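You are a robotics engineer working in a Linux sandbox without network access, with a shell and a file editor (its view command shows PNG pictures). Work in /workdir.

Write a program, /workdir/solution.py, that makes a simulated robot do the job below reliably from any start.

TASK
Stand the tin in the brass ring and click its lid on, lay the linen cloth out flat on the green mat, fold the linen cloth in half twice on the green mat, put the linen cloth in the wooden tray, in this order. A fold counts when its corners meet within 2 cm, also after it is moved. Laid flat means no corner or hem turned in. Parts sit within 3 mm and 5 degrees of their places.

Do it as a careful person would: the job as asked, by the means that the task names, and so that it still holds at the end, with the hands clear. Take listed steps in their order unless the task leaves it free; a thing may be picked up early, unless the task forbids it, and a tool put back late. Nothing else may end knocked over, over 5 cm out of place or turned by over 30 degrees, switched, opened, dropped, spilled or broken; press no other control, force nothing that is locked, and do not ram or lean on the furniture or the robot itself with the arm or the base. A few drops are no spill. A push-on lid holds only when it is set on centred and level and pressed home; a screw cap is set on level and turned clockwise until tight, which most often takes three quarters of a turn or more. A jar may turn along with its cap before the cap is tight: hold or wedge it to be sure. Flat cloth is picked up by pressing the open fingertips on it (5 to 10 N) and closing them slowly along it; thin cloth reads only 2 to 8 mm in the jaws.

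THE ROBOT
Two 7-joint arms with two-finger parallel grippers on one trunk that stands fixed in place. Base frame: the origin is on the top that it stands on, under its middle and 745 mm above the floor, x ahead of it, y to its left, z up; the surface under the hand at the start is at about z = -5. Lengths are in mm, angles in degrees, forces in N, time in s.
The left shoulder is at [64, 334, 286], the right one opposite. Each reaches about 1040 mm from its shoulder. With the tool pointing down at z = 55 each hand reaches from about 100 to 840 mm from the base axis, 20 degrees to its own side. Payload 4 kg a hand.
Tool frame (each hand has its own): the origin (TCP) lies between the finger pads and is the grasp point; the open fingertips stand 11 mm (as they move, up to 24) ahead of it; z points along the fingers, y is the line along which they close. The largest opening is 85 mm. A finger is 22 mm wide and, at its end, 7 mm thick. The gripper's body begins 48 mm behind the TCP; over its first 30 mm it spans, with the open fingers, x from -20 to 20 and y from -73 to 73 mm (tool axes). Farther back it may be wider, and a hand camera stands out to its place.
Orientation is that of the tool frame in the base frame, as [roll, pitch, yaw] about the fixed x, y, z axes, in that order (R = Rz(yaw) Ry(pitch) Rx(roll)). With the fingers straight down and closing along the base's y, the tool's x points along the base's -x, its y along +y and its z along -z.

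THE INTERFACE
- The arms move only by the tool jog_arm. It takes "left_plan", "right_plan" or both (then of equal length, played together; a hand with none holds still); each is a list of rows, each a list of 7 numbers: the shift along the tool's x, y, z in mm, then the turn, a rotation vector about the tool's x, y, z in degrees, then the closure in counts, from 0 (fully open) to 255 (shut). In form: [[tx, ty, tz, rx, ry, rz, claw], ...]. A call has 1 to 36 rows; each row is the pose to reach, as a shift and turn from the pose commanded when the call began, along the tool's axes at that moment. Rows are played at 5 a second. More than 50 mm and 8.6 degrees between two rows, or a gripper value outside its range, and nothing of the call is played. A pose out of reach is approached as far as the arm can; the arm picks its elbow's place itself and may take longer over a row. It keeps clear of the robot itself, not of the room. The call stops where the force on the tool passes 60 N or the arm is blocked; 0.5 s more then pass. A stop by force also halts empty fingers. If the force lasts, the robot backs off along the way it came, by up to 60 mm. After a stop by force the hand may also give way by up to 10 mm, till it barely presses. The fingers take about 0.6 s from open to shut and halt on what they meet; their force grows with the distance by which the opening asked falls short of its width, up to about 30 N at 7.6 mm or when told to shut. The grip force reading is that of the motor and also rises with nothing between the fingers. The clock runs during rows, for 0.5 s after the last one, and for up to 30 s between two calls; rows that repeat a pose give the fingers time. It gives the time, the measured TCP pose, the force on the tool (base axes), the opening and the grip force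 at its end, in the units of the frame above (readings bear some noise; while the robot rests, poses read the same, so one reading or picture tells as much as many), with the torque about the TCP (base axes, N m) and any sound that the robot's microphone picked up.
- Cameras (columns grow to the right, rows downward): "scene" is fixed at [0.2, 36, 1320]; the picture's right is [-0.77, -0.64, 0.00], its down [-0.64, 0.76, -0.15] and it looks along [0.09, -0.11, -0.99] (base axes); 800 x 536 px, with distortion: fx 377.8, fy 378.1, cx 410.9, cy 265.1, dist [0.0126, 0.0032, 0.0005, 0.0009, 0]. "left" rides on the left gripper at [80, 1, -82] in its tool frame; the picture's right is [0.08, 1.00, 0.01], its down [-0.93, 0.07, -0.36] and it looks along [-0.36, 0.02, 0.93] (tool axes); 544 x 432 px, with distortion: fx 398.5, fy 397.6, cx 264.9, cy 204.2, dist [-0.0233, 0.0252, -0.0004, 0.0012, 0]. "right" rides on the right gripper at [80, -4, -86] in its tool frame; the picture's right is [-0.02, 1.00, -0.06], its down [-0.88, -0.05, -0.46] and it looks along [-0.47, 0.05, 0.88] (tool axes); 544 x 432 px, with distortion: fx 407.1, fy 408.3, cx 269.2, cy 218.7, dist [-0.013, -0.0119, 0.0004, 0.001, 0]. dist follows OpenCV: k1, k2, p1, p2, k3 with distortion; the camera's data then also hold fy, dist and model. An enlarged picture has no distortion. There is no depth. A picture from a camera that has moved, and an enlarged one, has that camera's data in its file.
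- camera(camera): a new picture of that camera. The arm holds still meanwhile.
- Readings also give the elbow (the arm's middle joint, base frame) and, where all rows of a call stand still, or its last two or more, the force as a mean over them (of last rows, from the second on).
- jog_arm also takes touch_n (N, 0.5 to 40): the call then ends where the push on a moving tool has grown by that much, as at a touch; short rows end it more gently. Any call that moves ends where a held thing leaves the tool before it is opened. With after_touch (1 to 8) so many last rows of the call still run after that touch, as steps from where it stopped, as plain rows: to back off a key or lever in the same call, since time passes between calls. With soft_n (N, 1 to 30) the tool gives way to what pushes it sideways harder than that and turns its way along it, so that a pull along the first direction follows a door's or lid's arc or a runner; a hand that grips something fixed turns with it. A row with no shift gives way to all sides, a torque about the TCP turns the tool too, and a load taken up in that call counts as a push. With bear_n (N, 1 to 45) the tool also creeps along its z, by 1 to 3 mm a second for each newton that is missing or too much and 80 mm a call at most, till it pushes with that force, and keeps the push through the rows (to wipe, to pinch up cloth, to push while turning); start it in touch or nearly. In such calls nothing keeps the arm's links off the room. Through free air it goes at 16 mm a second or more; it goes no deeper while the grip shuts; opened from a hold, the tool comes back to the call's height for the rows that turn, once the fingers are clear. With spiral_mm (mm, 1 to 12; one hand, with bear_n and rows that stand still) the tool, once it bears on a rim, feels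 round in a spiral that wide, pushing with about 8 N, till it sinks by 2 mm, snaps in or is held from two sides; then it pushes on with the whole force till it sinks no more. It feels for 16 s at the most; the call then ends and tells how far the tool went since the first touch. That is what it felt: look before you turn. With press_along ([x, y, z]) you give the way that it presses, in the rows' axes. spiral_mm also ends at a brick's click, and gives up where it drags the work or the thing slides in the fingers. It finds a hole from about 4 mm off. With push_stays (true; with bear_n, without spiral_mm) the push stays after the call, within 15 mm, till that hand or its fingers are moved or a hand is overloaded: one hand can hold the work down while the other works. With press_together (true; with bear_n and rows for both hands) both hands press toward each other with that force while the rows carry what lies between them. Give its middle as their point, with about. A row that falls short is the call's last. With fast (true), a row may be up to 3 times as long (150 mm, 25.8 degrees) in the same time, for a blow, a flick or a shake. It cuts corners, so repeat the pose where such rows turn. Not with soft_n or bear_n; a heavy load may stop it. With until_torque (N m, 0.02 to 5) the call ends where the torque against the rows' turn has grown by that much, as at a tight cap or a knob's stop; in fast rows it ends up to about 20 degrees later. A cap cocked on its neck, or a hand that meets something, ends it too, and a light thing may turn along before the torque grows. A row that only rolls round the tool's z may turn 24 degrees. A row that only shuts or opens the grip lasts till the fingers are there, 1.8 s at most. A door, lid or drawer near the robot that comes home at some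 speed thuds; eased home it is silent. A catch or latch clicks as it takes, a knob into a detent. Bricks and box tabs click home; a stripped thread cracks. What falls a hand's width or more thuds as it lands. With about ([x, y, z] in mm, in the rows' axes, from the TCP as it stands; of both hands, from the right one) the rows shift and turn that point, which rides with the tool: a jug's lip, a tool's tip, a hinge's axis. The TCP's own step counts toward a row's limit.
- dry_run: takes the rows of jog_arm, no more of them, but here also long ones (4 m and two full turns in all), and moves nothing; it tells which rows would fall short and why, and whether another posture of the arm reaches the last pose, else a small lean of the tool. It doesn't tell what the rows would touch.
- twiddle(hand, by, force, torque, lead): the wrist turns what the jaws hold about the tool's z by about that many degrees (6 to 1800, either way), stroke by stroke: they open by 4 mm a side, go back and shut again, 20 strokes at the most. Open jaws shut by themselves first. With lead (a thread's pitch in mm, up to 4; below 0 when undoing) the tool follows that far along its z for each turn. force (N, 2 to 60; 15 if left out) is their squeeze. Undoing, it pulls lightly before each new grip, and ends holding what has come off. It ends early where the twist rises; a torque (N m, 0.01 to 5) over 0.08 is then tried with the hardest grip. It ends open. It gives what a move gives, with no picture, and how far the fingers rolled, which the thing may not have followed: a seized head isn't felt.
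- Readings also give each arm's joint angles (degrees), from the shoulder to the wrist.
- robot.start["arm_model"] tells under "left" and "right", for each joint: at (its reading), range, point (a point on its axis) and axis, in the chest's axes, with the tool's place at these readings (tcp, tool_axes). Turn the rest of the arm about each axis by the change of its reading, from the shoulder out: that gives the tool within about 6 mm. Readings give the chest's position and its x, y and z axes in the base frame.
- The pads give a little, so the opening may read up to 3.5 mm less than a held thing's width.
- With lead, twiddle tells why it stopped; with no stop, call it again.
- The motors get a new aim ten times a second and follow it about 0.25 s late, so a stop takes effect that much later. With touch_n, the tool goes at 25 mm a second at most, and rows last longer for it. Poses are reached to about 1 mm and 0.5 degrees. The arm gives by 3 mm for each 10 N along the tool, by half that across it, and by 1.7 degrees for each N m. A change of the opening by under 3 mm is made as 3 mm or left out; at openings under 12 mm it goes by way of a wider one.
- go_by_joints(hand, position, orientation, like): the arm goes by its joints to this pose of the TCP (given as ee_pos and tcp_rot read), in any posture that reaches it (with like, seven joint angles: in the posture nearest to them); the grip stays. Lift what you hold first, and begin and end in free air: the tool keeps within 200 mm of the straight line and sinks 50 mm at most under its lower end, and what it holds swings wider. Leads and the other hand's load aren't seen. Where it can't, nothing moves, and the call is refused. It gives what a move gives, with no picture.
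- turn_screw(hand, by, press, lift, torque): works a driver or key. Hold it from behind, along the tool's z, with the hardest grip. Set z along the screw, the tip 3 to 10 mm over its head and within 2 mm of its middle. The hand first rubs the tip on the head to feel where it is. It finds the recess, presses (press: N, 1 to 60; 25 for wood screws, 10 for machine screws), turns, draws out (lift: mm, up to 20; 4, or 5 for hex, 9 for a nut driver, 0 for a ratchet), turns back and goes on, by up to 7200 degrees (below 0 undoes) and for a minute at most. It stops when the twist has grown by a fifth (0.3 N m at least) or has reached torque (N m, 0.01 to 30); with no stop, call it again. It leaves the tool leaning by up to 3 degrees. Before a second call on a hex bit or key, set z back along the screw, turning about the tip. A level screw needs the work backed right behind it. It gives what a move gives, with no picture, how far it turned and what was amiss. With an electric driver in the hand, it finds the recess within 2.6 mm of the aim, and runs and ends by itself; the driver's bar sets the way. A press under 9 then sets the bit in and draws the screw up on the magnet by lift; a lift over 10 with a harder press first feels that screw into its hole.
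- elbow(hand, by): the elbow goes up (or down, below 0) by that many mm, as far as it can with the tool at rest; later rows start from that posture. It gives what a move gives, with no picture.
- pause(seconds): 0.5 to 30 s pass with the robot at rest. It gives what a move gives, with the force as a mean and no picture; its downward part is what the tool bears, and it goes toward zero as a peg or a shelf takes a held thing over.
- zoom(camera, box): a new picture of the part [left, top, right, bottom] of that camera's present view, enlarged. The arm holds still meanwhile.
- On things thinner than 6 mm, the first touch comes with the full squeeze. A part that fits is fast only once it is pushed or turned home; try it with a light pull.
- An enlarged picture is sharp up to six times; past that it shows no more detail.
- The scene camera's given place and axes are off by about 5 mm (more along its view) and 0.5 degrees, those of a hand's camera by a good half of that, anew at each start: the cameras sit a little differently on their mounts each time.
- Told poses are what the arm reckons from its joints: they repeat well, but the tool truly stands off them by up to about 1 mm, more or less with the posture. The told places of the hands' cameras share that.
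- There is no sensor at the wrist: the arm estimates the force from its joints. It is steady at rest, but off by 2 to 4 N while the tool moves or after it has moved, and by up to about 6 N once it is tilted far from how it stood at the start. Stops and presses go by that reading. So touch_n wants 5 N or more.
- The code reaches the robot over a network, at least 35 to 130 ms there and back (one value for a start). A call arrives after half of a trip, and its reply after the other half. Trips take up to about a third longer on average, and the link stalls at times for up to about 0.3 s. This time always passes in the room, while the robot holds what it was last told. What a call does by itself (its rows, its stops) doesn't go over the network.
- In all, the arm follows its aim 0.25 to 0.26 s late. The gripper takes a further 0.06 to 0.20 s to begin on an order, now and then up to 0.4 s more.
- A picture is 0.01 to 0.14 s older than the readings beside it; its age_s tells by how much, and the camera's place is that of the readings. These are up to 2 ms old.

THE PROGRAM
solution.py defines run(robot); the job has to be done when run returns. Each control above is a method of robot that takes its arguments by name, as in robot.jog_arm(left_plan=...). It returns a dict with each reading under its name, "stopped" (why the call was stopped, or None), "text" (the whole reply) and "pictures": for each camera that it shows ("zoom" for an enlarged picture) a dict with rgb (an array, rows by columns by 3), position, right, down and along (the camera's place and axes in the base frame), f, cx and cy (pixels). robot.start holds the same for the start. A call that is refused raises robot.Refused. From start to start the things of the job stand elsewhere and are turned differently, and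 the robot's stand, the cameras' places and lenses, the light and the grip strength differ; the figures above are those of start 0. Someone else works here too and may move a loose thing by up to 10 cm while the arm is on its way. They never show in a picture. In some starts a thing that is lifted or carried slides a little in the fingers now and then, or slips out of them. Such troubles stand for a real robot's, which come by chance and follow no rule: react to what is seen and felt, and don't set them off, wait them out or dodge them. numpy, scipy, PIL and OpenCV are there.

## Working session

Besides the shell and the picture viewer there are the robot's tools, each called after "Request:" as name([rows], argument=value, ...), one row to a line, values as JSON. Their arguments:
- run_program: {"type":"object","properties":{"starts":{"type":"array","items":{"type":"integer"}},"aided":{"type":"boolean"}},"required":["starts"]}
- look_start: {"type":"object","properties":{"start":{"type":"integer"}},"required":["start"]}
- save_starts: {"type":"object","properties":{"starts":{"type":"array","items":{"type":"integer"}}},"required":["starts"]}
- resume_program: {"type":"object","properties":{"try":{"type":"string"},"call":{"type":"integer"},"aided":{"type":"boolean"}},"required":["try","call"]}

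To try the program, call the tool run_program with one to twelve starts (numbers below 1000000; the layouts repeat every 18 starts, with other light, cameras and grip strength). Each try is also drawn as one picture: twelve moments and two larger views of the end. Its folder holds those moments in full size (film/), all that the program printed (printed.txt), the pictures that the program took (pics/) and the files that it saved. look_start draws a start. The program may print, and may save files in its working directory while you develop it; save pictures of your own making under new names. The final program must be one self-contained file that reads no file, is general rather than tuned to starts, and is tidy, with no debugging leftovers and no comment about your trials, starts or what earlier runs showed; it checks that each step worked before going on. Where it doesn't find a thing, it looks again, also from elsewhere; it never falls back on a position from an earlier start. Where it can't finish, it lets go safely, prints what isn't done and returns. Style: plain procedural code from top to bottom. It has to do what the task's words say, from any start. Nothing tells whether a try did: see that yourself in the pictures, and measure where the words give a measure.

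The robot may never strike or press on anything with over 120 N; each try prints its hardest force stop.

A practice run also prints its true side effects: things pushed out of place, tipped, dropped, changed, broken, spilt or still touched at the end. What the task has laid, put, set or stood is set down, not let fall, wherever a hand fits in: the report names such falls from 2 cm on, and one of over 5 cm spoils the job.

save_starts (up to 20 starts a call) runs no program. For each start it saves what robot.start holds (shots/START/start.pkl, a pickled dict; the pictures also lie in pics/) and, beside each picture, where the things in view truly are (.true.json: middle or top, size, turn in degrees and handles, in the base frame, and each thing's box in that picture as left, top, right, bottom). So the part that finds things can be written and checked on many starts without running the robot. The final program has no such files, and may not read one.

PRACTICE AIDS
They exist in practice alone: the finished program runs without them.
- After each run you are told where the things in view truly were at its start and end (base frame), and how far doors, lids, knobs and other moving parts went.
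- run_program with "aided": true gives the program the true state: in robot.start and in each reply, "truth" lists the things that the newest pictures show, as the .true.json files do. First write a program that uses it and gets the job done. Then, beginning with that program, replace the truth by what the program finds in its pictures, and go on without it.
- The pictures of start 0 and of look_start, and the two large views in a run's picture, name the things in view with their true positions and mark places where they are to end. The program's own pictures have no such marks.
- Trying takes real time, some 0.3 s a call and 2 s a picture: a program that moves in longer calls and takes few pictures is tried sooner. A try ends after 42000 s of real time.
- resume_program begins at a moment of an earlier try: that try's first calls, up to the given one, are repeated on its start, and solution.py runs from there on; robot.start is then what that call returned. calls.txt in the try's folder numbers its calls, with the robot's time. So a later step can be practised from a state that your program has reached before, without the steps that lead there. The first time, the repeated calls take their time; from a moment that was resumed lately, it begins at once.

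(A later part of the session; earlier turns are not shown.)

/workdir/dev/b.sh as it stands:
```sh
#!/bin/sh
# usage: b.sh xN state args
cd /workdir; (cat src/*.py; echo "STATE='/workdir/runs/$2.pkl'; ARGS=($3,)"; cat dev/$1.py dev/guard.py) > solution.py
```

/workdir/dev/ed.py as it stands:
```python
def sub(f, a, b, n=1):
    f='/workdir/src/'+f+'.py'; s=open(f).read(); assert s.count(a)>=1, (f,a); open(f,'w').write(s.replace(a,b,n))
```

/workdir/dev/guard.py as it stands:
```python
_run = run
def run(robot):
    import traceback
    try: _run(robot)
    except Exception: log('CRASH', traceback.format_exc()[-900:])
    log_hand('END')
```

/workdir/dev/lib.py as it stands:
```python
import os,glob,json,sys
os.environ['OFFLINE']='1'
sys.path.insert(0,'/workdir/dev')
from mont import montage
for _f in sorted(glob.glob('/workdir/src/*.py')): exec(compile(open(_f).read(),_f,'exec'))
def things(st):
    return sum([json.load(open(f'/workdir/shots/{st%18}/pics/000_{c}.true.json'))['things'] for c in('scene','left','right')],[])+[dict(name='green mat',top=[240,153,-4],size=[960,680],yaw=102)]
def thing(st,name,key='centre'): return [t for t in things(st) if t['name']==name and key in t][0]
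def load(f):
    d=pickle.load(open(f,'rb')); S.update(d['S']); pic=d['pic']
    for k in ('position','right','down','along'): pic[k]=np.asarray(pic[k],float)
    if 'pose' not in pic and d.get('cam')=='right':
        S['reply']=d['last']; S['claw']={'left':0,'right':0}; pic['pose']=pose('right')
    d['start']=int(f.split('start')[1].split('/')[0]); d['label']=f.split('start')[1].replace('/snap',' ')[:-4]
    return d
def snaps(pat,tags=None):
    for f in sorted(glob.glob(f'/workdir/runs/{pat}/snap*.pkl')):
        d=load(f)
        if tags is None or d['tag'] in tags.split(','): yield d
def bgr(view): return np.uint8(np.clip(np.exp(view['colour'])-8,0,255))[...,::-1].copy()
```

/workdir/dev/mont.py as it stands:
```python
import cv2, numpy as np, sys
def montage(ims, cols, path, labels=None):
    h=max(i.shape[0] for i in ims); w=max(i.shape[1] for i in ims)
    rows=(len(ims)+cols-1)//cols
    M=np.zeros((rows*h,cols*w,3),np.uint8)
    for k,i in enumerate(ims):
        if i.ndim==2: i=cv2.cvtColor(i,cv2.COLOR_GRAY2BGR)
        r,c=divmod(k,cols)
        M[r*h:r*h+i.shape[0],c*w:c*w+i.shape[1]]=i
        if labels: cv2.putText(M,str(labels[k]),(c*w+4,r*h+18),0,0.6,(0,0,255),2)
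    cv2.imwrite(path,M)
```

```bash
cd /workdir; cat src/b_vision.py; sed -n 1,110p src/c_tin.py
```

```text
# ---------------------------------------------------------------- pictures

def reframed(picture, origin, axes):
    """The picture with its camera's place and axes carried out of the frame given."""
    turned = {key: axes @ picture[key] for key in ('right', 'down', 'along')}
    return dict(picture, position=origin + axes @ picture['position'], **turned)


def with_mount_error(shot, error):
    """A hand camera's picture, with the camera shifted and turned on its bracket."""
    axes = tool_axes(shot['pose'])
    turn = Rotation.from_rotvec(axes @ error[3:], degrees=True).as_matrix()
    return reframed(shot, shot['position'] + axes @ error[:3] - turn @ shot['position'], turn)


def snap():
    """A new picture from the right hand's camera."""
    reply = S['robot'].camera(camera='right')
    shot = with_mount_error(dict(reply['pictures']['right'], pose=pose('right')), S['mount error'])
    log_shot(shot, reply)
    return shot


def view_pose(xy, height, yaw):
    """A pose of the right hand whose camera looks at xy from about straight above, or None."""
    mount = S['mount']
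    ray = unit(mount['along'] - .12 * mount['down'])
    q = np.array([0, 0, 0, yaw, 0, 0, 0.])
    aim = tool_axes(q) @ ray
    upright = -unit(aim[:2]) * np.degrees(np.arccos(-aim[2]))
    for slant in (0, 4, -4, 8, -8, 12, -12, 16, -16, 20, -20, 25, -25, 30):
        q[4:6] = upright + unit(xy - FOOT['right']) * slant
        aim = tool_axes(q) @ ray
        q[:3] = lifted(xy, S['z0']) + aim * height / aim[2] - tool_axes(q) @ mount['position']
        if in_reach('right', q):
            return q
    return None


def look_at(xy, height, turn=0):
    """Take the right hand's camera over xy, its picture's top toward the mat's front, and take a picture."""
    for extra in (0, -20, 20, -45, 45, -90):
        q = view_pose(xy, height, heading(-S['v']) % 360 + turn + extra)
        if q is not None:
            if length((pose('right') - q)[:6]) > 3 or S['claw']['right']:
                jump('right', q)
            return snap()
    raise GiveUp('the camera cannot be taken to where it has to look')


def project(picture, points):
    d = np.asarray(points, float) - picture['position']
    depth = np.maximum(d @ picture['along'], 1)
    x, y = d @ picture['right'] / depth, d @ picture['down'] / depth
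    if picture.get('dist') is not None:
        k1, k2, p1, p2, k3 = picture['dist']
        r = np.minimum(x * x + y * y, 3)
        grown = 1 + k1 * r + k2 * r * r + k3 * r ** 3
        x, y = x * grown + 2 * p1 * x * y + p2 * (r + 2 * x * x), y * grown + p1 * (r + 2 * y * y) + 2 * p2 * x * y
    return np.stack([picture['cx'] + picture['f'] * x, picture['cy'] + picture.get('fy', picture['f']) * y], -1)


def sample(picture, xy, z):
    """The logarithm of the colours at a 2D array of points on a level plane, and which of them are in view."""
    pixels = np.float32(project(picture, lifted(xy, z)))
    seen = ((pixels > 1) & (pixels < np.array(picture['rgb'].shape[1::-1]) - 2)).all(-1)
    rgb = cv2.remap(np.float32(picture['rgb']), pixels, None, cv2.INTER_LINEAR, borderMode=cv2.BORDER_REPLICATE)
    return np.log(rgb + 8), seen


def shadow(picture, points, z):
    """Where points appear on the level plane z."""
    eye, points = np.asarray(picture['position']), np.asarray(points, float)
    return (eye + (points - eye) * ((eye[2] - z) / np.maximum(eye[2] - points[..., 2], 20))[..., None])[..., :2]


def covered(view, points):
    """The cells of a plan view inside the convex hull of these points."""
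    cells = np.clip((np.asarray(points) - view['grid'][0, 0]) / view['step'], -9000, 9000)
    mask = np.zeros(view['seen'].shape, np.uint8)
    return cv2.fillConvexPoly(mask, cv2.convexHull(np.int32(np.round(cells))), 1) > 0


def cells(view, points):
    ij = np.int32(np.round((np.asarray(points) - view['grid'][0, 0]) / view['step']))
    ij = np.clip(ij, 0, len(view['grid']) - 1)
    return ij[..., 1], ij[..., 0]


def plan_view(picture, middle, half, z, step=1):
    """The picture redrawn as seen from straight above, with its own hand's fingers counted as not seen."""
    ticks = np.arange(-half, half + 1, step, dtype=float)
    grid = np.stack(np.meshgrid(ticks, ticks), -1) + middle
    colour, seen = sample(picture, grid, z)
    view = dict(picture=picture, grid=grid, step=step, z=z, colour=blur(colour, .8), seen=seen)
    if 'pose' in picture:
        q = picture['pose']
        for side in (-1, 1):
            finger = np.array([[x, side * y, d] for x in (-15, 15) for y in (39, 66) for d in (-50, 14)])
            view['seen'] &= ~covered(view, shadow(picture, q[:3] + finger @ tool_axes(q).T, z))
    return view


def blur(image, sigma):
    return cv2.GaussianBlur(np.float32(image), (0, 0), sigma)


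def grown(mask, by):
    """The mask widened by so many cells, or narrowed if that is below zero."""
    if by < 0:
        return ~grown(~mask, -by)
    return cv2.distanceTransform(np.uint8(~mask), cv2.DIST_L2, 5) <= by


def largest(mask):
    count, labels, stats, _ = cv2.connectedComponentsWithStats(np.uint8(mask))
    return labels == 1 + np.argmax(stats[1:, cv2.CC_STAT_AREA]) if count > 1 else mask


def outline(view, mask):
    """The outline of a mask, anticlockwise, with a point at every step."""
    points = max(cv2.findContours(np.uint8(mask), cv2.RETR_EXTERNAL, cv2.CHAIN_APPROX_NONE)[0], key=len)[:, 0]
    if cv2.contourArea(points, True) < 0:
        points = points[::-1]
    points = ndimage.gaussian_filter1d(np.float64(points), 1.2, axis=0, mode='wrap')
    points = np.vstack([points, points[:1]])
    run = np.r_[0, np.cumsum(np.linalg.norm(np.diff(points, axis=0), axis=1))]
    even = np.stack([np.interp(np.arange(run[-1]), run, points[:, k]) for k in (0, 1)], -1)
    return view['grid'][0, 0] + even * view['step']


def fit_rectangle(points, angles, slack):
    """The rectangle whose sides run through most outline points: (middle, angle, size, share of points on it)."""
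    middle, best = (points.min(0) + points.max(0)) / 2, None
    for angle in angles:
        sides, share = [], 0
        for normal in way(angle + np.array([0, 180, 90, 270])):
            reach = (points - middle) @ normal
            votes = ndimage.gaussian_filter1d(np.float64(np.bincount(np.int32(reach[reach > 10] + .5))), slack,
                                              mode='constant')
            sides.append(np.argmax(votes))
            share += votes.max() * 2.5 * slack / len(points)
        if best is None or share > best[3]:
            shift = way(angle) * (sides[0] - sides[1]) / 2 + way(angle + 90) * (sides[2] - sides[3]) / 2
            best = middle + shift, angle, np.array([sides[0] + sides[1], sides[2] + sides[3]], float), share
    return best


def corners_of(middle, angle, size):
    halves = np.array([[1, 1], [-1, 1], [-1, -1], [1, -1]]) * size / 2
    return middle + halves @ way(np.array([angle, angle + 90]))


# ---------------------------------------------------------------- the mat, the tray and the round things

GREEN = np.float32([-.65, 1, -.35])

TRAY_FLOOR, TRAY_RIM, TRAY_WALL = 6, 24, 6.5

# For each round thing: the usual height of its top over the mat and the mix of colours in which it stands out.
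ROUND = {'ring': (18, [-1, 2, 0]), 'tin': (36, [0, 1, 0]), 'lid': (18, [1, -1.7, .7]), 'lid on the tin': (40, [1, -1.7, .7])}


def find_round(name, picture):
    """Where a round thing appears at its usual height: (xy, radius), or None."""
    height, mix = ROUND[name]
    z = S['z0'] + height
    middle = shadow(picture, picture['position'] + picture['along'] * 100, z)
    view = plan_view(picture, middle, int(min(.9 * (picture['position'][2] - z), 380)), z, 1.5)
    image = view['colour'] @ np.float32(mix)

    def around(radius):
        return np.array([np.roll(image, -np.int32(np.round(d[::-1] * radius / 1.5)), (0, 1))
                         for d in way(np.arange(0, 360, 22.5))])

    best = 0
    inside = grown(view['seen'], -20)
    for radius in (27, 29.5, 32, 34.5) if name == 'ring' else (24.5, 27, 29.5):
        if name == 'ring':
            steps = around(radius) - np.maximum(around(radius - 6), around(radius + 6))
        else:
            steps = (np.minimum(around(radius - 5), around(radius - 9) + .2)
                     - np.maximum(around(radius + 5), around(radius + 13)))
        score = np.sort(steps, 0)[2:7].mean(0) * inside
        if score.max() > best:
            best, xy, found = score.max(), view['grid'][np.unravel_index(score.argmax(), score.shape)], radius
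    log('    round', name, round(float(best), 2))
    return fit_circle(name, picture, xy, found) if best > .18 else None


def fit_circle(name, picture, xy, radius):
    """Fit the ring's bright top, the tin's rim or the circle that is printed on the lid."""
    rays = way(np.arange(0, 360, 5.))
    share, sigma, order = {'ring': (1, 25, 2), 'tin': (1, 7, 1)}.get(name, (.85, 7, 2))
    radius *= share
    for span in (4, .8):
        radii = radius + np.arange(-18, 18, .1)
        colour, _ = sample(picture, xy + rays[:, None] * radii[:, None], S['z0'] + ROUND[name][0])
        profile = colour @ ROUND['ring'][1] if name == 'ring' else colour[..., 1]
        answer = -ndimage.gaussian_filter1d(profile - profile.mean(), sigma, axis=1, order=order, truncate=5)
        answer = np.sqrt(np.maximum(answer, 0))
        ticks = np.linspace(-span, span, 17)
        trials = np.stack(np.meshgrid(ticks, ticks, ticks), -1).reshape(-1, 3)
        columns = np.int32(180.5 + 10 * (trials[:, :2] @ rays.T + trials[:, 2:]))
        best = trials[answer[np.arange(len(rays)), columns].sum(1).argmax()]
        xy, radius = xy + best[:2], radius + best[2]
    return xy, radius / share


def find_mat(picture):
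    """The direction of the green mat's long sides and the points of the mat that are in view, or None."""
    view = plan_view(picture, np.array([150., -50.]), 900, S['z0'], 3)
    green = view['colour'][..., 1] - view['colour'][..., 0]
    near = view['seen'] & (np.linalg.norm(view['grid'] - [150, -50], axis=-1) < 200)
    mat, rest = np.percentile(green[near], 60), np.percentile(green[view['seen']], 45)
    mask = grown(grown(view['seen'] & (green > .4 * rest + .6 * mat), -4), 4)
    mask &= largest(grown(mask, 12))
    if mat - rest < .08 or mask.sum() * view['step'] ** 2 < 150000:
        return None
    angle = fit_rectangle(outline(view, grown(grown(mask, 20), -20)), np.arange(0, 90, .5), 4)[1]
    points = view['grid'][mask]
    return max(angle, angle + 90, key=lambda a: np.std(points @ way(a))), points


def find_mat_edge(picture, point, outward):
    """The exact line of one of the mat's edges near a guess: a point on it and its outward direction."""
    along, out = np.arange(-260, 261, 4.)[:, None, None], np.arange(-45, 46.)
    best = -1
    for angle in heading(outward) + np.arange(-2, 2.1, .25):
        colour, seen = sample(picture, point + along * way(angle + 90) + out[:, None] * way(angle), S['z0'])
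        drop = -ndimage.gaussian_filter1d(colour[..., 1] - colour[..., 0], 1.5, axis=1, order=1)
        drop = (np.clip(drop, -.1, .1) * seen).sum(0)
        if drop.max() > best:
            best, line = drop.max(), (point + out[drop.argmax()] * way(angle), way(angle))
    return line


def find_tray(picture, ring):
    """The rectangle of the tray's rim: the patch of wood in which the ring stands."""
    view = plan_view(picture, ring, 340, S['z0'] + TRAY_RIM)
    tint = view['colour'] @ np.float32([[1, 0], [-1, 1], [0, -1]])
    away = np.linalg.norm(view['grid'] - ring, axis=-1)
    wood = np.median(tint[(away > 40) & (away < 60)], axis=0)
    mask = view['seen'] & (np.linalg.norm((tint - wood) * [1, .6], axis=-1) < .16)
    mask |= view['seen'] & (tint[..., 0] > wood[0])
    mask = largest(grown(grown(ndimage.binary_fill_holes(grown(mask, 2) | (away < 38)), -52), 50))
    if mask.sum() < 30000:
        return None
    middle, angle, size, share = fit_rectangle(outline(view, mask), np.arange(0, 90, .5), 1.5)
    if size[0] < size[1]:
        angle, size = angle + 90, size[::-1]
    if way(angle) @ (middle - ring) < 0:
        angle += 180
    log('    tray', middle.round(), angle, size, round(share, 2), round(size[0] / 2 - way(angle) @ (middle - ring)))
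    ring_to_end = size[0] / 2 - way(angle) @ (middle - ring)
    return (middle, angle, size) if 30 < ring_to_end < 56 and 1.2 < size[0] / size[1] < 1.42 else None


# ---------------------------------------------------------------- getting to know the table

def survey_mat():
    """Find the mat with the scene camera and feel for its height."""
    park('left')
    found = find_mat(S['robot'].camera(camera='scene')['pictures']['scene'])
    if found is None:
        jump('right', np.array([520., -330, 300, 180, 0, 0, 0]))
        found = find_mat(S['robot'].camera(camera='scene')['pictures']['scene'])
    if found is None:
        raise GiveUp('the green mat was not found')
    angle, points = found
    S['v'] = way(wrap(angle + 90, 180))
    S['u'] = way(heading(S['v']) + 90)
    S['back'], S['front'] = np.percentile(points @ S['v'], [.3, 99.7])
    S['end'], S['far end'] = np.percentile(points @ S['u'], [.3, 99.7])
    bare = spot(S['end'] + 300, -200)
    q = tip_pose(bare, 0, middle_yaw('right', bare), 0)
    jump('right', changed(q, height=150))
    move('right', changed(q, rise=40), changed(q, rise=22), step=25)
    if not touch_down('right', q, beyond=25):
        raise GiveUp('the mat was not felt')
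    S['z0'] = pose('right')[2] - tip_ahead(0)
    log('mat', heading(S['u']), S['front'], S['end'], S['z0'])


def search(name, guesses):
    """Look for a round thing at the places given, and then all over the table's reachable part."""
    elsewhere = [spot(S['end'] + along, out) for along in (-50, 250, -250) for out in (-130, -380)]
    for xy in list(guesses) + elsewhere:
        found = find_round(name, look_at(xy, 420))
        if found is not None:
            return found[0]
    raise GiveUp('the %s was not found' % name)


def locate(name, guess):
    """The middle and the radius of a round thing, measured from close above it."""
    for _ in range(4):
        found = find_round(name, look_at(guess, 230))
        if found is not None and length(found[0] - guess) < 15:
            log('  at', name, *found); log_truth('wax tin', 'tin lid')
            return found
        guess = search(name, [guess]) if found is None else found[0]
    raise GiveUp('the %s could not be made out' % name)


def calibrate_camera():
    """Find how the right hand's camera sits on its bracket from views of the ring and the lid from several sides."""
    for _ in range(3):
        ring = search('ring', [])
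        sights = []
        for height, turn, aside in ((520, 0, 80), (230, 0, 60), (230, -90, 0), (230, -180, 60), (420, -180, 80)):
            shot = look_at(ring + S['u'] * aside, height, turn)
            sights += [(shot, k, found[0]) for k, name in enumerate(('ring', 'lid'))
                       if (found := find_round(name, shot)) is not None]
        z = S['z0'] + ROUND['ring'][0]
        start = [np.median([xy for _, k, xy in sights if k == n] or [ring], axis=0) for n in (0, 1)]
        sights = [(shot, k, xy) for shot, k, xy in sights if length(xy - start[k]) < 25]

        def misfit(x):
            places = x[6:].reshape(2, 3)
            off = [(project(with_mount_error(shot, x[:6]), places[k]) - project(shot, lifted(xy, z)))
                   * (shot['position'][2] - z) / shot['f'] / .5 for shot, k, xy in sights]
            return np.concatenate([*off, x[:3] / 3, x[3:6] / .3, (places[:, 2] - z) / 2])

        fit = least_squares(misfit, np.r_[np.zeros(6), lifted(start, z).ravel()], loss='soft_l1')
        fit = least_squares(misfit, fit.x, loss='cauchy', f_scale=2)
        log('calibration', len(sights), fit.x[:6].round(2).tolist(), fit.x[6:], fit.fun[:-8] / 2)
        if len(sights) >= 5 and np.percentile(np.abs(fit.fun), 90) < 4:
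            S['mount error'] = fit.x[:6]
            break
    S['ring'] = ring


def survey_tray(mark):
    """Measure the tray and its large bay, going by the round thing that marks the ring's place."""
    for height, turn in ((420, 0), (460, -30), (380, -90), (420, 30), (500, 0)):
        shot = look_at(S['ring'] + S['u'] * 105, height, turn)
        ring = find_round(mark, shot)
        tray = None if ring is None else find_tray(shot, ring[0])
        if tray is not None:
            middle, angle, size = tray
            small_bay = 2 * (size[0] / 2 - way(angle) @ (middle - ring[0])) - TRAY_WALL
            S['ring'], S['tray'] = ring[0], tray
            S['bay'] = middle + way(angle) * small_bay / 2, angle, size - [small_bay, 0] - 2 * TRAY_WALL
            log('bay', *S['bay'], truth('wooden tray', 'top'))
            return
        S['ring'] = search(mark, [S['ring']])
    raise GiveUp('the tray was not found')


def survey_edges():
    """Measure the mat's front edge and its end with the hand camera."""
    tray_end = (corners_of(*S['tray']) @ S['u']).max()
    edge, end = spot(tray_end + 200, 0), spot(S['end'], -450)
    edge, S['v'] = find_mat_edge(look_at(edge - S['v'] * 120, 480), edge, S['v'])
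    S['u'] = way(heading(S['v']) + 90)
    end = find_mat_edge(look_at(end + S['v'] * 90, 480), end, -S['u'])[0]
    S['front'], S['end'] = edge @ S['v'], end @ S['u']
    log('mat', heading(S['u']), S['front'], S['end'], S['z0'])


def feel_table_edge():
    """Feel with the left hand how far the table reaches beyond the mat."""
    q = hold_pose('left', spot(S['work'], 62), -12, heading(S['u']) + 90)
    jump('left', changed(q, height=135))
    move('left', q)
    felt = move('left', changed(q, q[:2] - S['v'] * 70), step=2, touch_n=5)
    edge = tip_place(pose('left')) @ S['v'] - 11
```

```bash
cd /workdir; sed -n 110,260p src/c_tin.py; cd dev; python3 geo3.py; cat geo2.py; python3 geo2.py
```

```text
    edge = tip_place(pose('left')) @ S['v'] - 11
    move('left', q, changed(q, height=135))
    if not felt:
        raise GiveUp('the table\'s edge was not felt')
    log('NOTE edge %.0f' % (edge - S['front']))
    if edge < S['front'] + 5:
        S['front'] = edge - 11
    S['table edge'] = edge - S['front']


# ---------------------------------------------------------------- the tin and its lid

def tray_walls():
    """Points along the tray's walls and its divider."""
    points = []
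    for box in (corners_of(*S['tray']), corners_of(*S['bay'])):
        points += [np.linspace(a, b, 60) for a, b in zip(box, np.roll(box, 1, 0))]
    return np.concatenate(points)


def plan_transfer(xy, radius, obstacles):
    """Poses to take a round thing and to hold it level over the ring, with room for the fingers at both."""
    gap = 2 * radius + 16
    options = []
    for tilt in range(-24, 25, 2):
        for end_yaw in S['tray'][1] + 180 * np.arange(-2, 3):
            ends = [tip_pose(S['ring'], height, end_yaw, 2 * radius, way(end_yaw) * tilt) for height in (15, 130)]
            if not all(in_reach('right', q) and posture('right', q)[3] > 28 for q in ends):
                continue
            for turn in range(-90, 91, 10):
                yaw = end_yaw + turn
                if not all(in_reach('right', tip_pose(xy, height, yaw, gap, way(yaw) * tilt)) for height in (0, 130)):
                    continue
                off = np.abs((obstacles - xy) @ way(np.array([yaw, yaw + 90])).T) - [11, gap / 2 + 12]
                room = off.max(1).min()
                options.append((abs(tilt) + abs(turn) / 10 + 3 * max(6 - room, 0) + abs(end_yaw - 180) / 60,
                                yaw, end_yaw, tilt))
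    if not options:
        raise GiveUp('the ring is out of reach')
    return (gap, *min(options)[1:])


def press(force, **options):
    q = pose('right')
    play({'right': [q] * 8}, bear_n=force, press_along=(tool_axes(q).T @ [0, 0, -1]).tolist(), **options)


def pick_round(name, xy, radius, plan, grip_height, floor):
    """Grip a round thing so high above its foot; where `floor` is None, feel for what it stands on."""
    gap, yaw, _, tilt = plan
    down = tip_pose(xy, floor or 0, yaw, gap, way(yaw) * tilt)
    jump('right', changed(down, rise=115, opening=85))
    move('right', changed(down, rise=55, opening=85))
    still = find_round(name, snap())
    if still is None or length(still[0] - xy) > 7:
        log('moved', still)
        return False
    if move('right', changed(down, rise=42), changed(down, rise=13), step=5, touch_n=12):
        return False
    if floor is None:
        touch_down('right', down)
        floor = pose('right')[2] - down[2]
    grip = tip_pose(xy, floor + grip_height, yaw, 2 * radius, way(yaw) * tilt)
    play({'right': [changed(grip, opening=w) for w in (gap, gap, 2 * radius + 6, 2 * radius, 2 * radius - 12)]})
    log_hand('gripped %.1f' % floor, 'right')
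    return abs(opening('right') - 2 * radius) < 7


def seat_round(radius, plan, grip_height, seat):
    """Carry the held thing to the ring and set it down there. True if it went down to its seat."""
    _, _, yaw, tilt = plan
    home = changed(tip_pose(S['ring'], seat + grip_height, yaw, 2 * radius, way(yaw) * tilt), opening=2 * radius - 12)
    over = changed(home, rise=max(TRAY_RIM + 8 - seat, 16))
    up = changed('right', rise=over[2] - pose('right')[2])
    if move('right', up, up, over, over, changed(home, rise=16), step=20):
        return False
    touch_down('right', home)
    log_hand('touched %.1f' % (pose('right')[2] - home[2]), 'right')
    if pose('right')[2] - home[2] > 4 and abs(opening('right') - 2 * radius) < 7:
        press(8, spiral_mm=7)
        log_hand('seated %.1f' % (pose('right')[2] - home[2]), 'right')
        S['ring'] = S['ring'] + (pose('right') - home)[:2]
    return pose('right')[2] - home[2] < 4 and abs(opening('right') - 2 * radius) < 7


def take_to_ring(name, xy, radius, obstacles, grip_height, seat):
    """Take a round thing to its seat in the ring. One that is there already is lifted and seated anew."""
    plan = plan_transfer(xy, radius, obstacles)
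    log('take', name, *plan)
    floor = seat if length(xy - S['ring']) < 20 else None
    seated = pick_round(name, xy, radius, plan, grip_height, floor) and seat_round(radius, plan, grip_height, seat)
    if S['claw']['right'] > claw(plan[0]) + 1:
        play({'right': [changed('right', opening=w) for w in (2 * radius + 4, plan[0], plan[0])]})
    return seated


def stand_tin_in_ring():
    xy, radius = locate('tin', search('tin', [S['tray'][0]]))
    for attempt in range(8):
        if length(xy - S['ring']) > 60:
            if attempt:
                survey_tray('ring')
            S['ring'] = locate('ring', S['ring'])[0]
        lid = search('lid', [S['tray'][0]])
        obstacles = np.vstack([tray_walls(), lid + way(np.arange(0, 360, 10)) * (radius + 2)])
        seated = take_to_ring('tin', xy, radius, obstacles, 15, TRAY_FLOOR)
        xy = locate('tin', S['ring'] if seated else xy)[0]
        if seated and length(xy - S['ring']) < 7:
            return
    raise GiveUp('the tin would not go into the ring')


def locate_lid(guess):
    """The lid as (name, middle, radius); the name tells whether it lies on the tin."""
    xy = search('lid', [guess])
    name = 'lid on the tin' if length(xy - S['ring']) < 20 else 'lid'
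    return (name, *locate(name, xy))


def press_lid_home(xy, radius, seat):
    """Press on the lid's middle with the shut fingertips, harder and harder. True once it clicks."""
    _, _, yaw, tilt = plan_transfer(xy, radius, tray_walls())
    top = tip_pose(xy, seat + 11, yaw, 0, way(yaw) * tilt)
    jump('right', changed(top, rise=80))
    move('right', changed(top, rise=18))
    touch_down('right', top)
    for force in (15, 30, 45):
        press(force)
        log_hand('pressed %.1f' % (pose('right')[2] - top[2]), 'right')
        if 'snap' in S['heard']:
            return True
    return False


def click_lid_on():
    S['heard'] = ''
    name, xy, radius = locate_lid(S['tray'][0])
    seat = TRAY_FLOOR + .79 * radius
    for attempt in range(8):
        if attempt and length(xy - S['ring']) > 60 and length(locate('tin', S['ring'])[0] - S['ring']) > 7:
            survey_tray('tin')
        seated = take_to_ring(name, xy, radius, tray_walls(), 1.5, seat)
        name, xy, _ = locate_lid(S['ring'])
        if seated and name == 'lid on the tin' and press_lid_home(xy, radius, seat):
            return
    raise GiveUp('the lid would not click on')


0 tilts,splays [([60, 24], [14, 0]), ([60, 26], [0, 22])] {}
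1 tilts,splays [([60, 29], [14, 0]), ([60, 29], [0, 14])] {('f1', 'r'): (2, ([-84, -316, 40], [142, 0, 15, 17]))}
2 tilts,splays [([60, 27], [14, 0]), ([60, 27], [0, 14])] {}
3 tilts,splays [([60, 15], [14, 0]), ([60, 15], [5, 19])] {('f1', 'l'): (2, ([154, -172, -13], [137, 0, 8, -18])), ('f2', 'r'): (7, ([-85, 13, -1], None)), ('tr', 'r'): (1, ([40, 16, 0], [17, 5, 98, -91]))}
4 tilts,splays [([60, 32], [14, 0]), ([60, 34], [0, 34])] {('f1', 'r'): (2, ([-84, -316, 40], [143, 0, 14, 33]))}
5 tilts,splays [([60, 39], [14, 0]), ([60, 41], [0, 37])] {('f1', 'r'): (1, ([-84, -316, 23], [143, 1, 15, 37])), ('tr', 'l'): (10, ([87, -66, 186], [132, 65, 1, -66]))}
6 tilts,splays [([60, 19], [14, 0]), ([60, 21], [16, 30])] {('tr', 'l'): (10, ([127, -41, 167], [145, -66, 24, 84]))}
7 tilts,splays [([60, 35], [14, 0]), ([60, 35], [0, 17])] {('f1', 'r'): (2, ([-84, -316, 41], [142, 1, 20, 23]))}
8 tilts,splays [([60, 43], [14, 0]), ([60, 44], [0, 30])] {('f1', 'r'): (2, ([-84, -316, 41], [142, 2, 25, 32])), ('f2', 'r'): (1, ([-85, 12, 38], [34, 6, 113, -81])), ('pu', 'l'): (2, ([-128, -239, 90], [17, 0, 91, -11])), ('tr', 'r'): (2, ([40, 15, 38], [34, -1, 114, -92]))}
9 tilts,splays [([60, 33], [14, 0]), ([60, 34], [0, 29])] {('f1', 'r'): (2, ([-84, -316, 40], [142, 0, 19, 27])), ('pu', 'l'): (3, ([-128, -239, 90], [13, 0, 93, -5]))}
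10 tilts,splays [([60, 50], [14, 0]), ([60, 48], [0, 22])] {('f1', 'r'): (2, ([-84, -316, 42], [143, 1, 31, 15])), ('f2', 'r'): (31, ([-85, 17, -19], [28, 3, 117, -86])), ('tr', 'r'): (23, ([40, 22, 24], [30, -6, 118, -97]))}
11 tilts,splays [([60, 33], [14, 0]), ([60, 35], [0, 27])] {('f1', 'r'): (1, ([-84, -316, 22], [143, 1, 11, 32]))}
12 tilts,splays [([60, 45], [14, 0]), ([60, 47], [0, 25])] {('f1', 'r'): (7, ([27, -275, 80], [143, -4, 31, 9])), ('f2', 'r'): (8, ([-85, 19, 37], [30, 7, 116, -80])), ('tr', 'r'): (21, ([40, 22, 24], [29, 0, 118, -91]))}
13 tilts,splays [([60, 45], [14, 0]), ([60, 45], [0, 23])] {('f1', 'r'): (2, ([-84, -316, 42], [143, 1, 27, 27])), ('f2', 'r'): (25, ([-85, 19, 10], [27, 5, 117, -83])), ('tr', 'r'): (20, ([40, 21, 37], [28, -3, 118, -94]))}
14 tilts,splays [([60, 37], [14, 0]), ([60, 40], [0, 38])] {('f1', 'r'): (1, ([-84, -316, 23], [142, 1, 15, 36])), ('tr', 'l'): (11, ([73, -74, 186], [130, -128, 0, 129]))}
15 tilts,splays [([60, 21], [14, 0]), ([60, 23], [1, 20])] {}
16 tilts,splays [([60, 37], [14, 0]), ([60, 39], [1, 54])] {('f1', 'r'): (2, ([-84, -316, 40], [142, 1, 18, 36])), ('pu', 'l'): (2, ([-128, -239, 90], [15, 0, 90, -10])), ('tr', 'l'): (30, ([19, -95, 184], [132, -173, 30, 177]))}
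17 tilts,splays [([32, 15], [14, 0]), ([42, 15], [0, 19])] {('f1', 'l'): (5, ([-84, 47, 75], [11, 0, 93, 137])), ('f2', 'r'): (5, ([-85, 12, 0], [14, -3, 100, -102])), ('tr', 'r'): (33, ([40, -9, -3], None))}
from lib import *
for st in range(18):
    m=thing(st,'green mat','top'); t=thing(st,'wooden tray')
    u,v=way(m['yaw']),way(m['yaw']-90); c=np.array(m['top'][:2]); F=c@v+340
    tc=corners_of(np.array(t['centre'][:2]),t['yaw'],np.array(t['size'][:2]))
    work=max((tc@u).max()+195,FOOT['right']@u-50)
    f=lambda p:(int(p@u-work),int(p@v-F))
    print(st,'yaw',round(m['yaw']),'F',round(F),'work',round(work),'pole',f(np.zeros(2)),'Lfoot',f(FOOT['left']),'Rfoot',f(FOOT['right']),'tray end',int((tc@u).max()-work),'mat end',int(c@u-480-work), 'tray turn', round(wrap(t['yaw']-m['yaw'],90)))
0 yaw 139 F 350 work -312 pole (311, -349) Lfoot (482, -61) Rfoot (50, -559) tray end -224 mat end -293 tray turn 5
1 yaw 134 F 357 work -266 pole (266, -357) Lfoot (461, -85) Rfoot (-12, -543) tray end -195 mat end -280 tray turn 0
2 yaw 132 F 377 work -296 pole (296, -377) Lfoot (501, -111) Rfoot (11, -553) tray end -195 mat end -350 tray turn -7
3 yaw 145 F 389 work -288 pole (288, -389) Lfoot (428, -84) Rfoot (50, -625) tray end -205 mat end -307 tray turn 4
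4 yaw 129 F 358 work -344 pole (344, -357) Lfoot (562, -103) Rfoot (50, -518) tray end -246 mat end -317 tray turn -1
5 yaw 130 F 316 work -341 pole (341, -315) Lfoot (555, -57) Rfoot (50, -482) tray end -261 mat end -333 tray turn 1
6 yaw 142 F 367 work -300 pole (300, -367) Lfoot (456, -70) Rfoot (50, -590) tray end -296 mat end -381 tray turn -4
7 yaw 132 F 336 work -289 pole (288, -335) Lfoot (493, -70) Rfoot (3, -511) tray end -195 mat end -281 tray turn 3
8 yaw 123 F 337 work -331 pole (330, -336) Lfoot (574, -106) Rfoot (21, -465) tray end -195 mat end -303 tray turn 4
9 yaw 121 F 398 work -336 pole (335, -398) Lfoot (587, -176) Rfoot (21, -516) tray end -195 mat end -286 tray turn 3
10 yaw 123 F 312 work -266 pole (266, -312) Lfoot (510, -82) Rfoot (-43, -441) tray end -195 mat end -300 tray turn 5
11 yaw 128 F 359 work -341 pole (340, -359) Lfoot (563, -108) Rfoot (43, -515) tray end -195 mat end -272 tray turn 3
12 yaw 128 F 296 work -330 pole (329, -296) Lfoot (552, -45) Rfoot (32, -452) tray end -195 mat end -263 tray turn -4
13 yaw 123 F 332 work -309 pole (309, -331) Lfoot (553, -101) Rfoot (0, -461) tray end -195 mat end -295 tray turn -3
14 yaw 129 F 329 work -344 pole (344, -329) Lfoot (562, -75) Rfoot (50, -490) tray end -257 mat end -339 tray turn -1
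15 yaw 138 F 374 work -315 pole (315, -374) Lfoot (491, -89) Rfoot (50, -579) tray end -227 mat end -304 tray turn 2
16 yaw 125 F 355 work -355 pole (354, -354) Lfoot (590, -116) Rfoot (50, -494) tray end -326 mat end -325 tray turn 0
17 yaw 102 F 607 work -101 pole (100, -606) Lfoot (410, -479) Rfoot (-234, -616) tray end -195 mat end -279 tray turn -5
```

```bash
cd /workdir/dev; cat ed.py; python3 - <<'E'
from ed import sub
sub('f_fold', "is not None and joints[3] > 26 for q in poses)", "is not None and joints[3] > 26 and joints[5] < 111 for q in poses)")
E
cd ..; sh dev/b.sh x18 045_start50/snap35 "0"; ls runs | tail -20; cat dev/sh2.py
```

```text
def sub(f, a, b, n=1):
    f='/workdir/src/'+f+'.py'; s=open(f).read(); assert s.count(a)>=1, (f,a); open(f,'w').write(s.replace(a,b,n))
039_start39
040_start39
041_start39
042_start39
043_start39
044_start39
045_start47
045_start49
045_start50
045_start51
045_start52
045_start53
045_start57
045_start58
045_start60
045_start63
045_start64
045_start66
046_start50
047_start50
import sys, glob, os, cv2
sys.path.insert(0,'/workdir/dev')
from mont import montage
# usage: sh2.py '029*,030*' cams first W
fs=[]
for pat in sys.argv[1].split(','):
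    for d in sorted(glob.glob('/workdir/runs/'+pat)):
        g=[f for f in sorted(glob.glob(d+'/pics/*.png'), key=lambda f:int(os.path.basename(f).split('_')[0])) if f[:-4].split('_')[-1] in sys.argv[2].split(',')]
        lo=int(sys.argv[3]); fs+=g[lo:] if lo<0 else [f for f in g if int(os.path.basename(f).split('_')[0])>=lo]
W=int(sys.argv[4]) if len(sys.argv)>4 else 266
ims=[cv2.imread(f) for f in fs]
ims=[i[:, (i.shape[1]-int(i.shape[0]*1.25))//2:(i.shape[1]+int(i.shape[0]*1.25))//2] if i.shape[1]>1.3*i.shape[0] else i for i in ims]
ims=[cv2.resize(i,(W,int(i.shape[0]*W/i.shape[1])),interpolation=cv2.INTER_AREA) for i in ims]
montage(ims,min(len(ims),1600//W),'/workdir/out/m1.png',[f.split('/')[3][:3]+':'+os.path.basename(f)[:-4] for f in fs]); print(len(fs))
```

Request:
resume_program(try="047_start50", call=217, aided=true)

```text
start 50: the program ran to its end; ended at 720 s after 73 calls; force stops 0; side effects: none; picture: runs/048_start50/film.png
truly, at the start (base frame, mm): wooden tray middle [628.0, -475.0, 7.0], turned 128.0 degrees; wax tin middle [609.0, -502.0, 17.0], turned 128.0 degrees; tin lid middle [561.0, -424.0, 7.0], turned 128.0 degrees; linen cloth middle [424.0, -641.0, 14.0], its own corners [[449.0, -617.0, -5.0], [435.0, -523.0, 13.0], [332.0, -717.0, -5.0], [484.0, -691.0, -5.0]], 27% lying open; green mat top [120.0, -165.0, -6.0], turned 129.0 degrees; wooden tray top [603.0, -443.0, 1.0], turned 128.0 degrees; letter i block middle [538.0, -673.0, 5.0], turned 84.0 degrees; wooden reglet middle [556.0, -779.0, 4.0], turned 129.0 degrees; spring quoin middle [439.0, -847.0, 11.0], turned -180.0 degrees; metal furniture bar middle [533.0, -862.0, 5.0], turned 114.0 degrees; star block middle [679.0, -723.0,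 7.0], turned 141.0 degrees; letter b block middle [673.0, -828.0, 6.0], turned 89.0 degrees
truly, at the end (base frame, mm): wooden tray middle [629.0, -475.0, 7.0], turned 128.0 degrees; wax tin middle [685.0, -579.0, 17.0], turned 128.0 degrees; tin lid middle [685.0, -579.0, 30.0], turned 113.0 degrees; linen cloth middle [618.0, -431.0, 3.0], its own corners [[630.0, -327.0, 1.0], [632.0, -323.0, 2.0], [631.0, -324.0, 3.0], [630.0, -326.0, 7.0]], 25% lying open; green mat top [120.0, -165.0, -6.0], turned 129.0 degrees; wooden tray top [603.0, -443.0, 1.0], turned 128.0 degrees; letter i block middle [538.0, -673.0, 5.0], turned 84.0 degrees; star block middle [679.0, -723.0, 7.0], turned 141.0 degrees; wooden reglet middle [556.0, -779.0, 4.0], turned 129.0 degrees; letter b block middle [673.0, -828.0, 6.0], turned 89.0 degrees
```

```bash
cd /workdir; cut -c1-230 runs/048_start50/log.txt; python3 dev/sh2.py '048*' left,right,zoom -20 320
```

```text
down l t 539.9 rt 16 call 7 [226.7, -58.4, 18.1, 129.8, 0.2, -0.4, 129.0] F [-1.8, 0.7, 0.2] w 41.6 0.1 J [67, 40, 0, 112, 0, 28, -17]
down r t 539.9 rt 16 call 7 [426.3, -297.7, 18.2, 309.7, -0.1, -0.2, 129.0] F [-0.8, -1.1, 1.0] w 42.0 0.2 J [4, 37, -1, 122, 2, 21, 122]
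pinch l t 552.3 rt 47 call 8 [226.8, -59.1, 19.7, 129.7, 0.3, -0.2, 255.0] F [-0.4, -0.1, 4.7] w 2.3 5.7 J [67, 40, 0, 111, 0, 28, -17]
pinch r t 552.3 rt 47 call 8 [426.3, -297.9, 19.8, 309.8, 0.3, -0.2, 255.0] F [-0.9, -1.3, 4.8] w 2.1 10.0 J [4, 37, -1, 122, 3, 21, 122]
laid l t 565.2 rt 98 call 11 [539.0, -116.6, 23.9, 38.8, 0.0, -0.0, 255.0] F [-1.2, 2.0, -0.1] w 2.3 5.9 J [39, 64, -11, 54, 11, 63, 93]
laid r t 565.2 rt 98 call 11 [300.0, -311.2, 25.7, 218.5, -5.0, -0.6, 255.0] F [0.4, -0.5, 0.5] w 2.3 10.4 J [-3, 32, -10, 139, 21, 15, 13]
FOLD1
  snap 1 cloth call 18 t 577.1
CLOTH 0.5 top 13 [[63, -302, 2], [65, -304, 8], [66, 26, -6], [64, 25, -12]]
   seen [301.0, 167.0, 298.0, 167.0] wavy 3.2 blunt 1.4 hidden 173 [[69, -4], [69, -304], [-99, -302], [-98, -4]]
NOTE excess [-2.0, -3.0] wavy 3 blunt 1 gap 7
tilts {'left': 60, 'right': 38} {'left': 14, 'right': 0}
under l t 592.1 rt 128 call 22 [446.5, -8.4, 34.5, 137.3, -34.8, -49.7, 45.0] F [0.7, -0.2, -4.4] w 69.9 0.0 J [10, 67, -3, 81, -54, 75, 66]
under r t 592.1 rt 128 call 22 [515.7, -135.3, 27.1, 128.4, -29.5, -23.4, 0.0] F [0.1, -2.1, -1.3] w 85.3 0.1 J [28, 72, 1, 45, 6, 100, -79]
CLOTH 0.5 top 15 [[63, -302, 2], [65, -304, 8], [65, 25, 10], [64, 27, 10]]
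CLOTH 0.5 top 15 [[63, -302, 2], [65, -304, 8], [65, 25, 10], [64, 27, 10]]
taken l t 595.5 rt 142 call 25 [464.3, 7.3, 7.7, 136.7, -35.5, -50.0, 255.0] F [-0.1, -0.3, 0.7] w 2.1 37.4 J [9, 72, -3, 75, -52, 77, 67]
taken r t 595.5 rt 142 call 25 [542.3, -113.1, 20.5, 128.7, -30.0, -24.0, 255.0] F [-1.9, -3.4, 8.2] w 2.1 37.9 J [28, 81, 2, 26, 6, 111, -78]
CLOTH 0.49 top 25 [[63, -301, 2], [66, -302, 8], [65, 27, 9], [63, 28, 9]]
CLOTH 0.49 top 25 [[63, -301, 2], [66, -302, 8], [65, 27, 9], [63, 28, 9]]
over l t 603.2 rt 184 call 28 [215.7, -194.6, 29.6, 129.1, 8.8, -10.9, 255.0] F [0.1, -1.4, 2.4] w 2.1 38.2 J [91, 46, 22, 100, -23, 25, -6]
over r t 603.2 rt 184 call 28 [313.9, -298.5, 29.0, 128.9, -2.9, -2.3, 255.0] F [-0.7, 0.8, 9.8] w 2.1 37.5 J [10, 31, 1, 139, 5, 14, -65]
CLOTH 0.24 top 32 [[63, -301, 2], [66, -302, 8], [63, -285, 25], [61, -284, 28]]
CLOTH 0.24 top 32 [[63, -301, 1], [66, -302, 8], [64, -285, 25], [61, -284, 28]]
FOLD2 {'left': 0, 'right': 4}
  snap 2 cloth call 37 t 620.4
CLOTH 0.25 top 13 [[64, -300, 1], [67, -303, 2], [65, -305, 3], [62, -306, 7]]
   seen [171.0, 168.0, 170.0, 172.0] wavy 1.1 blunt 4.2 hidden 0 [[67, -137], [67, -308], [-101, -310], [-105, -141]]
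NOTE excess [1.0, -2.0, 0.0, 2.0] wavy 1 blunt 4 gap 8
pushed 1.3 l t 645.0 rt 261 call 43 [284.3, -51.9, 5.6, 37.0, 0.2, -0.1, 0.0] F [-1.4, -1.1, -1.0] w 85.3 0.0 J [45, 46, -21, 107, 30, 32, 57]
CLOTH 0.25 top 15 [[177, 28, -4], [179, 32, -4], [182, 30, -1], [182, 30, 4]]
  snap 3 cloth call 49 t 655.3
CLOTH 0.25 top 13 [[177, 28, -4], [179, 32, -4], [182, 30, 0], [182, 29, 4]]
   seen [127.0, 171.0, 137.0, 173.0] wavy 2.0 blunt 3.0 hidden 175 [[189, -4], [195, -131], [24, -141], [16, -4]]
NOTE excess [2.0, 4.0] wavy 2 blunt 3 gap 9
  snap 4 cloth call 51 t 660.3
    round lid on the tin 0.52
    tray [630.0, -475.0] 128.5 [320.0, 245.0] 0.72 43
bay [605.3, -443.7] 128.5 [226.9, 232.0] {'name': 'wooden tray', 'top': [603.0, -443.0, 1.0], 'size': [225.0, 231.0], 'yaw': 128.0}
overhangs {'left': np.float64(26.615925967032922), 'right': np.float64(16.761584709017257)}
tilts {'left': 60, 'right': 40} {'right': 0, 'left': 39}
under l t 679.3 rt 292 call 55 [367.9, 89.6, 35.7, 151.8, -9.8, -66.6, 45.0] F [1.5, 0.1, -3.2] w 69.9 0.1 J [-10, 64, -4, 120, -75, 62, 114]
under r t 679.3 rt 292 call 55 [445.0, -45.4, 25.2, 128.6, -31.1, -25.3, 0.0] F [-0.5, -1.7, -0.9] w 85.3 0.1 J [38, 73, 1, 46, 0, 102, -88]
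CLOTH 0.25 top 20 [[176, 27, 14], [177, 30, 17], [179, 28, 18], [179, 27, 20]]
CLOTH 0.25 top 20 [[176, 27, 14], [177, 30, 17], [179, 28, 18], [179, 27, 20]]
taken l t 683.1 rt 313 call 58 [382.3, 106.7, 11.3, 151.8, -10.1, -66.9, 255.0] F [-1.2, -1.8, 3.3] w 2.7 38.1 J [-12, 68, -3, 116, -72, 64, 113]
taken r t 683.1 rt 313 call 58 [470.7, -25.0, 19.4, 128.9, -31.5, -25.0, 255.0] F [-2.3, -3.0, 6.8] w 4.0 37.8 J [37, 80, 2, 29, 0, 111, -88]
CLOTH 0.25 top 26 [[176, 28, 13], [176, 32, 16], [179, 32, 16], [180, 31, 16]]
CLOTH 0.25 top 26 [[176, 28, 13], [176, 32, 16], [179, 32, 16], [180, 31, 16]]
hung l t 687.7 rt 350 call 61 [354.9, -6.1, 201.8, 128.7, 24.6, -29.9, 255.0] F [-1.1, -1.1, -2.2] w 2.3 38.1 J [52, 10, 5, 135, -140, 5, 143]
hung r t 687.7 rt 350 call 61 [446.2, -132.9, 201.9, 128.4, 0.5, -0.1, 255.0] F [-1.0, -0.8, -1.0] w 3.6 37.6 J [27, 23, -1, 98, 1, 58, -79]
CLOTH 0.06 top 207 [[105, -57, 201], [105, -58, 207], [108, -58, 205], [109, -59, 204]]
in tray l t 699.6 rt 428 call 65 [600.8, -337.9, 35.7, 128.5, 24.3, -31.2, 255.0] F [0.4, -2.7, 4.3] w 2.3 37.9 J [42, 71, -23, 51, -138, -23, 155]
in tray r t 699.6 rt 428 call 65 [699.9, -459.2, 34.8, 128.7, 0.1, -0.2, 255.0] F [-2.1, -1.9, 6.8] w 3.6 37.8 J [-9, 62, 7, 55, -6, 64, -36]
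CLOTH 0.22 top 41 [[-308, -73, 35], [-307, -73, 41], [-305, -74, 39], [-303, -74, 38]]
TRAY
  snap 5 bay call 73 t 720.0
CLOTH 0.25 top 21 [[-304, -44, 7], [-303, -40, 8], [-303, -42, 9], [-304, -44, 13]]
   seen [165.0, 170.0, 167.0, 167.0] wavy 3.8 blunt 4.8 hidden 0 [[-298, -39], [-297, -204], [-467, -205], [-465, -37]]
NOTE excess [-4.0, 1.0, -2.0, -3.0] wavy 4 blunt 5 gap 6
END l t 720.0 rt 450 call 73 [449.8, 400.2, 229.6, 128.5, -0.2, 0.1, 0.0] F [0.2, 0.8, -1.1] w 85.3 0.1 J [-10, 17, 1, 102, 0, 62, 62]
END r t 720.0 rt 450 call 73 [554.7, -476.1, 254.8, 218.7, 9.1, 11.3, 0.0] F [-1.0, -0.5, 1.0] w 84.8 0.1 J [-26, 28, -1, 82, -15, 68, 69]
19
```

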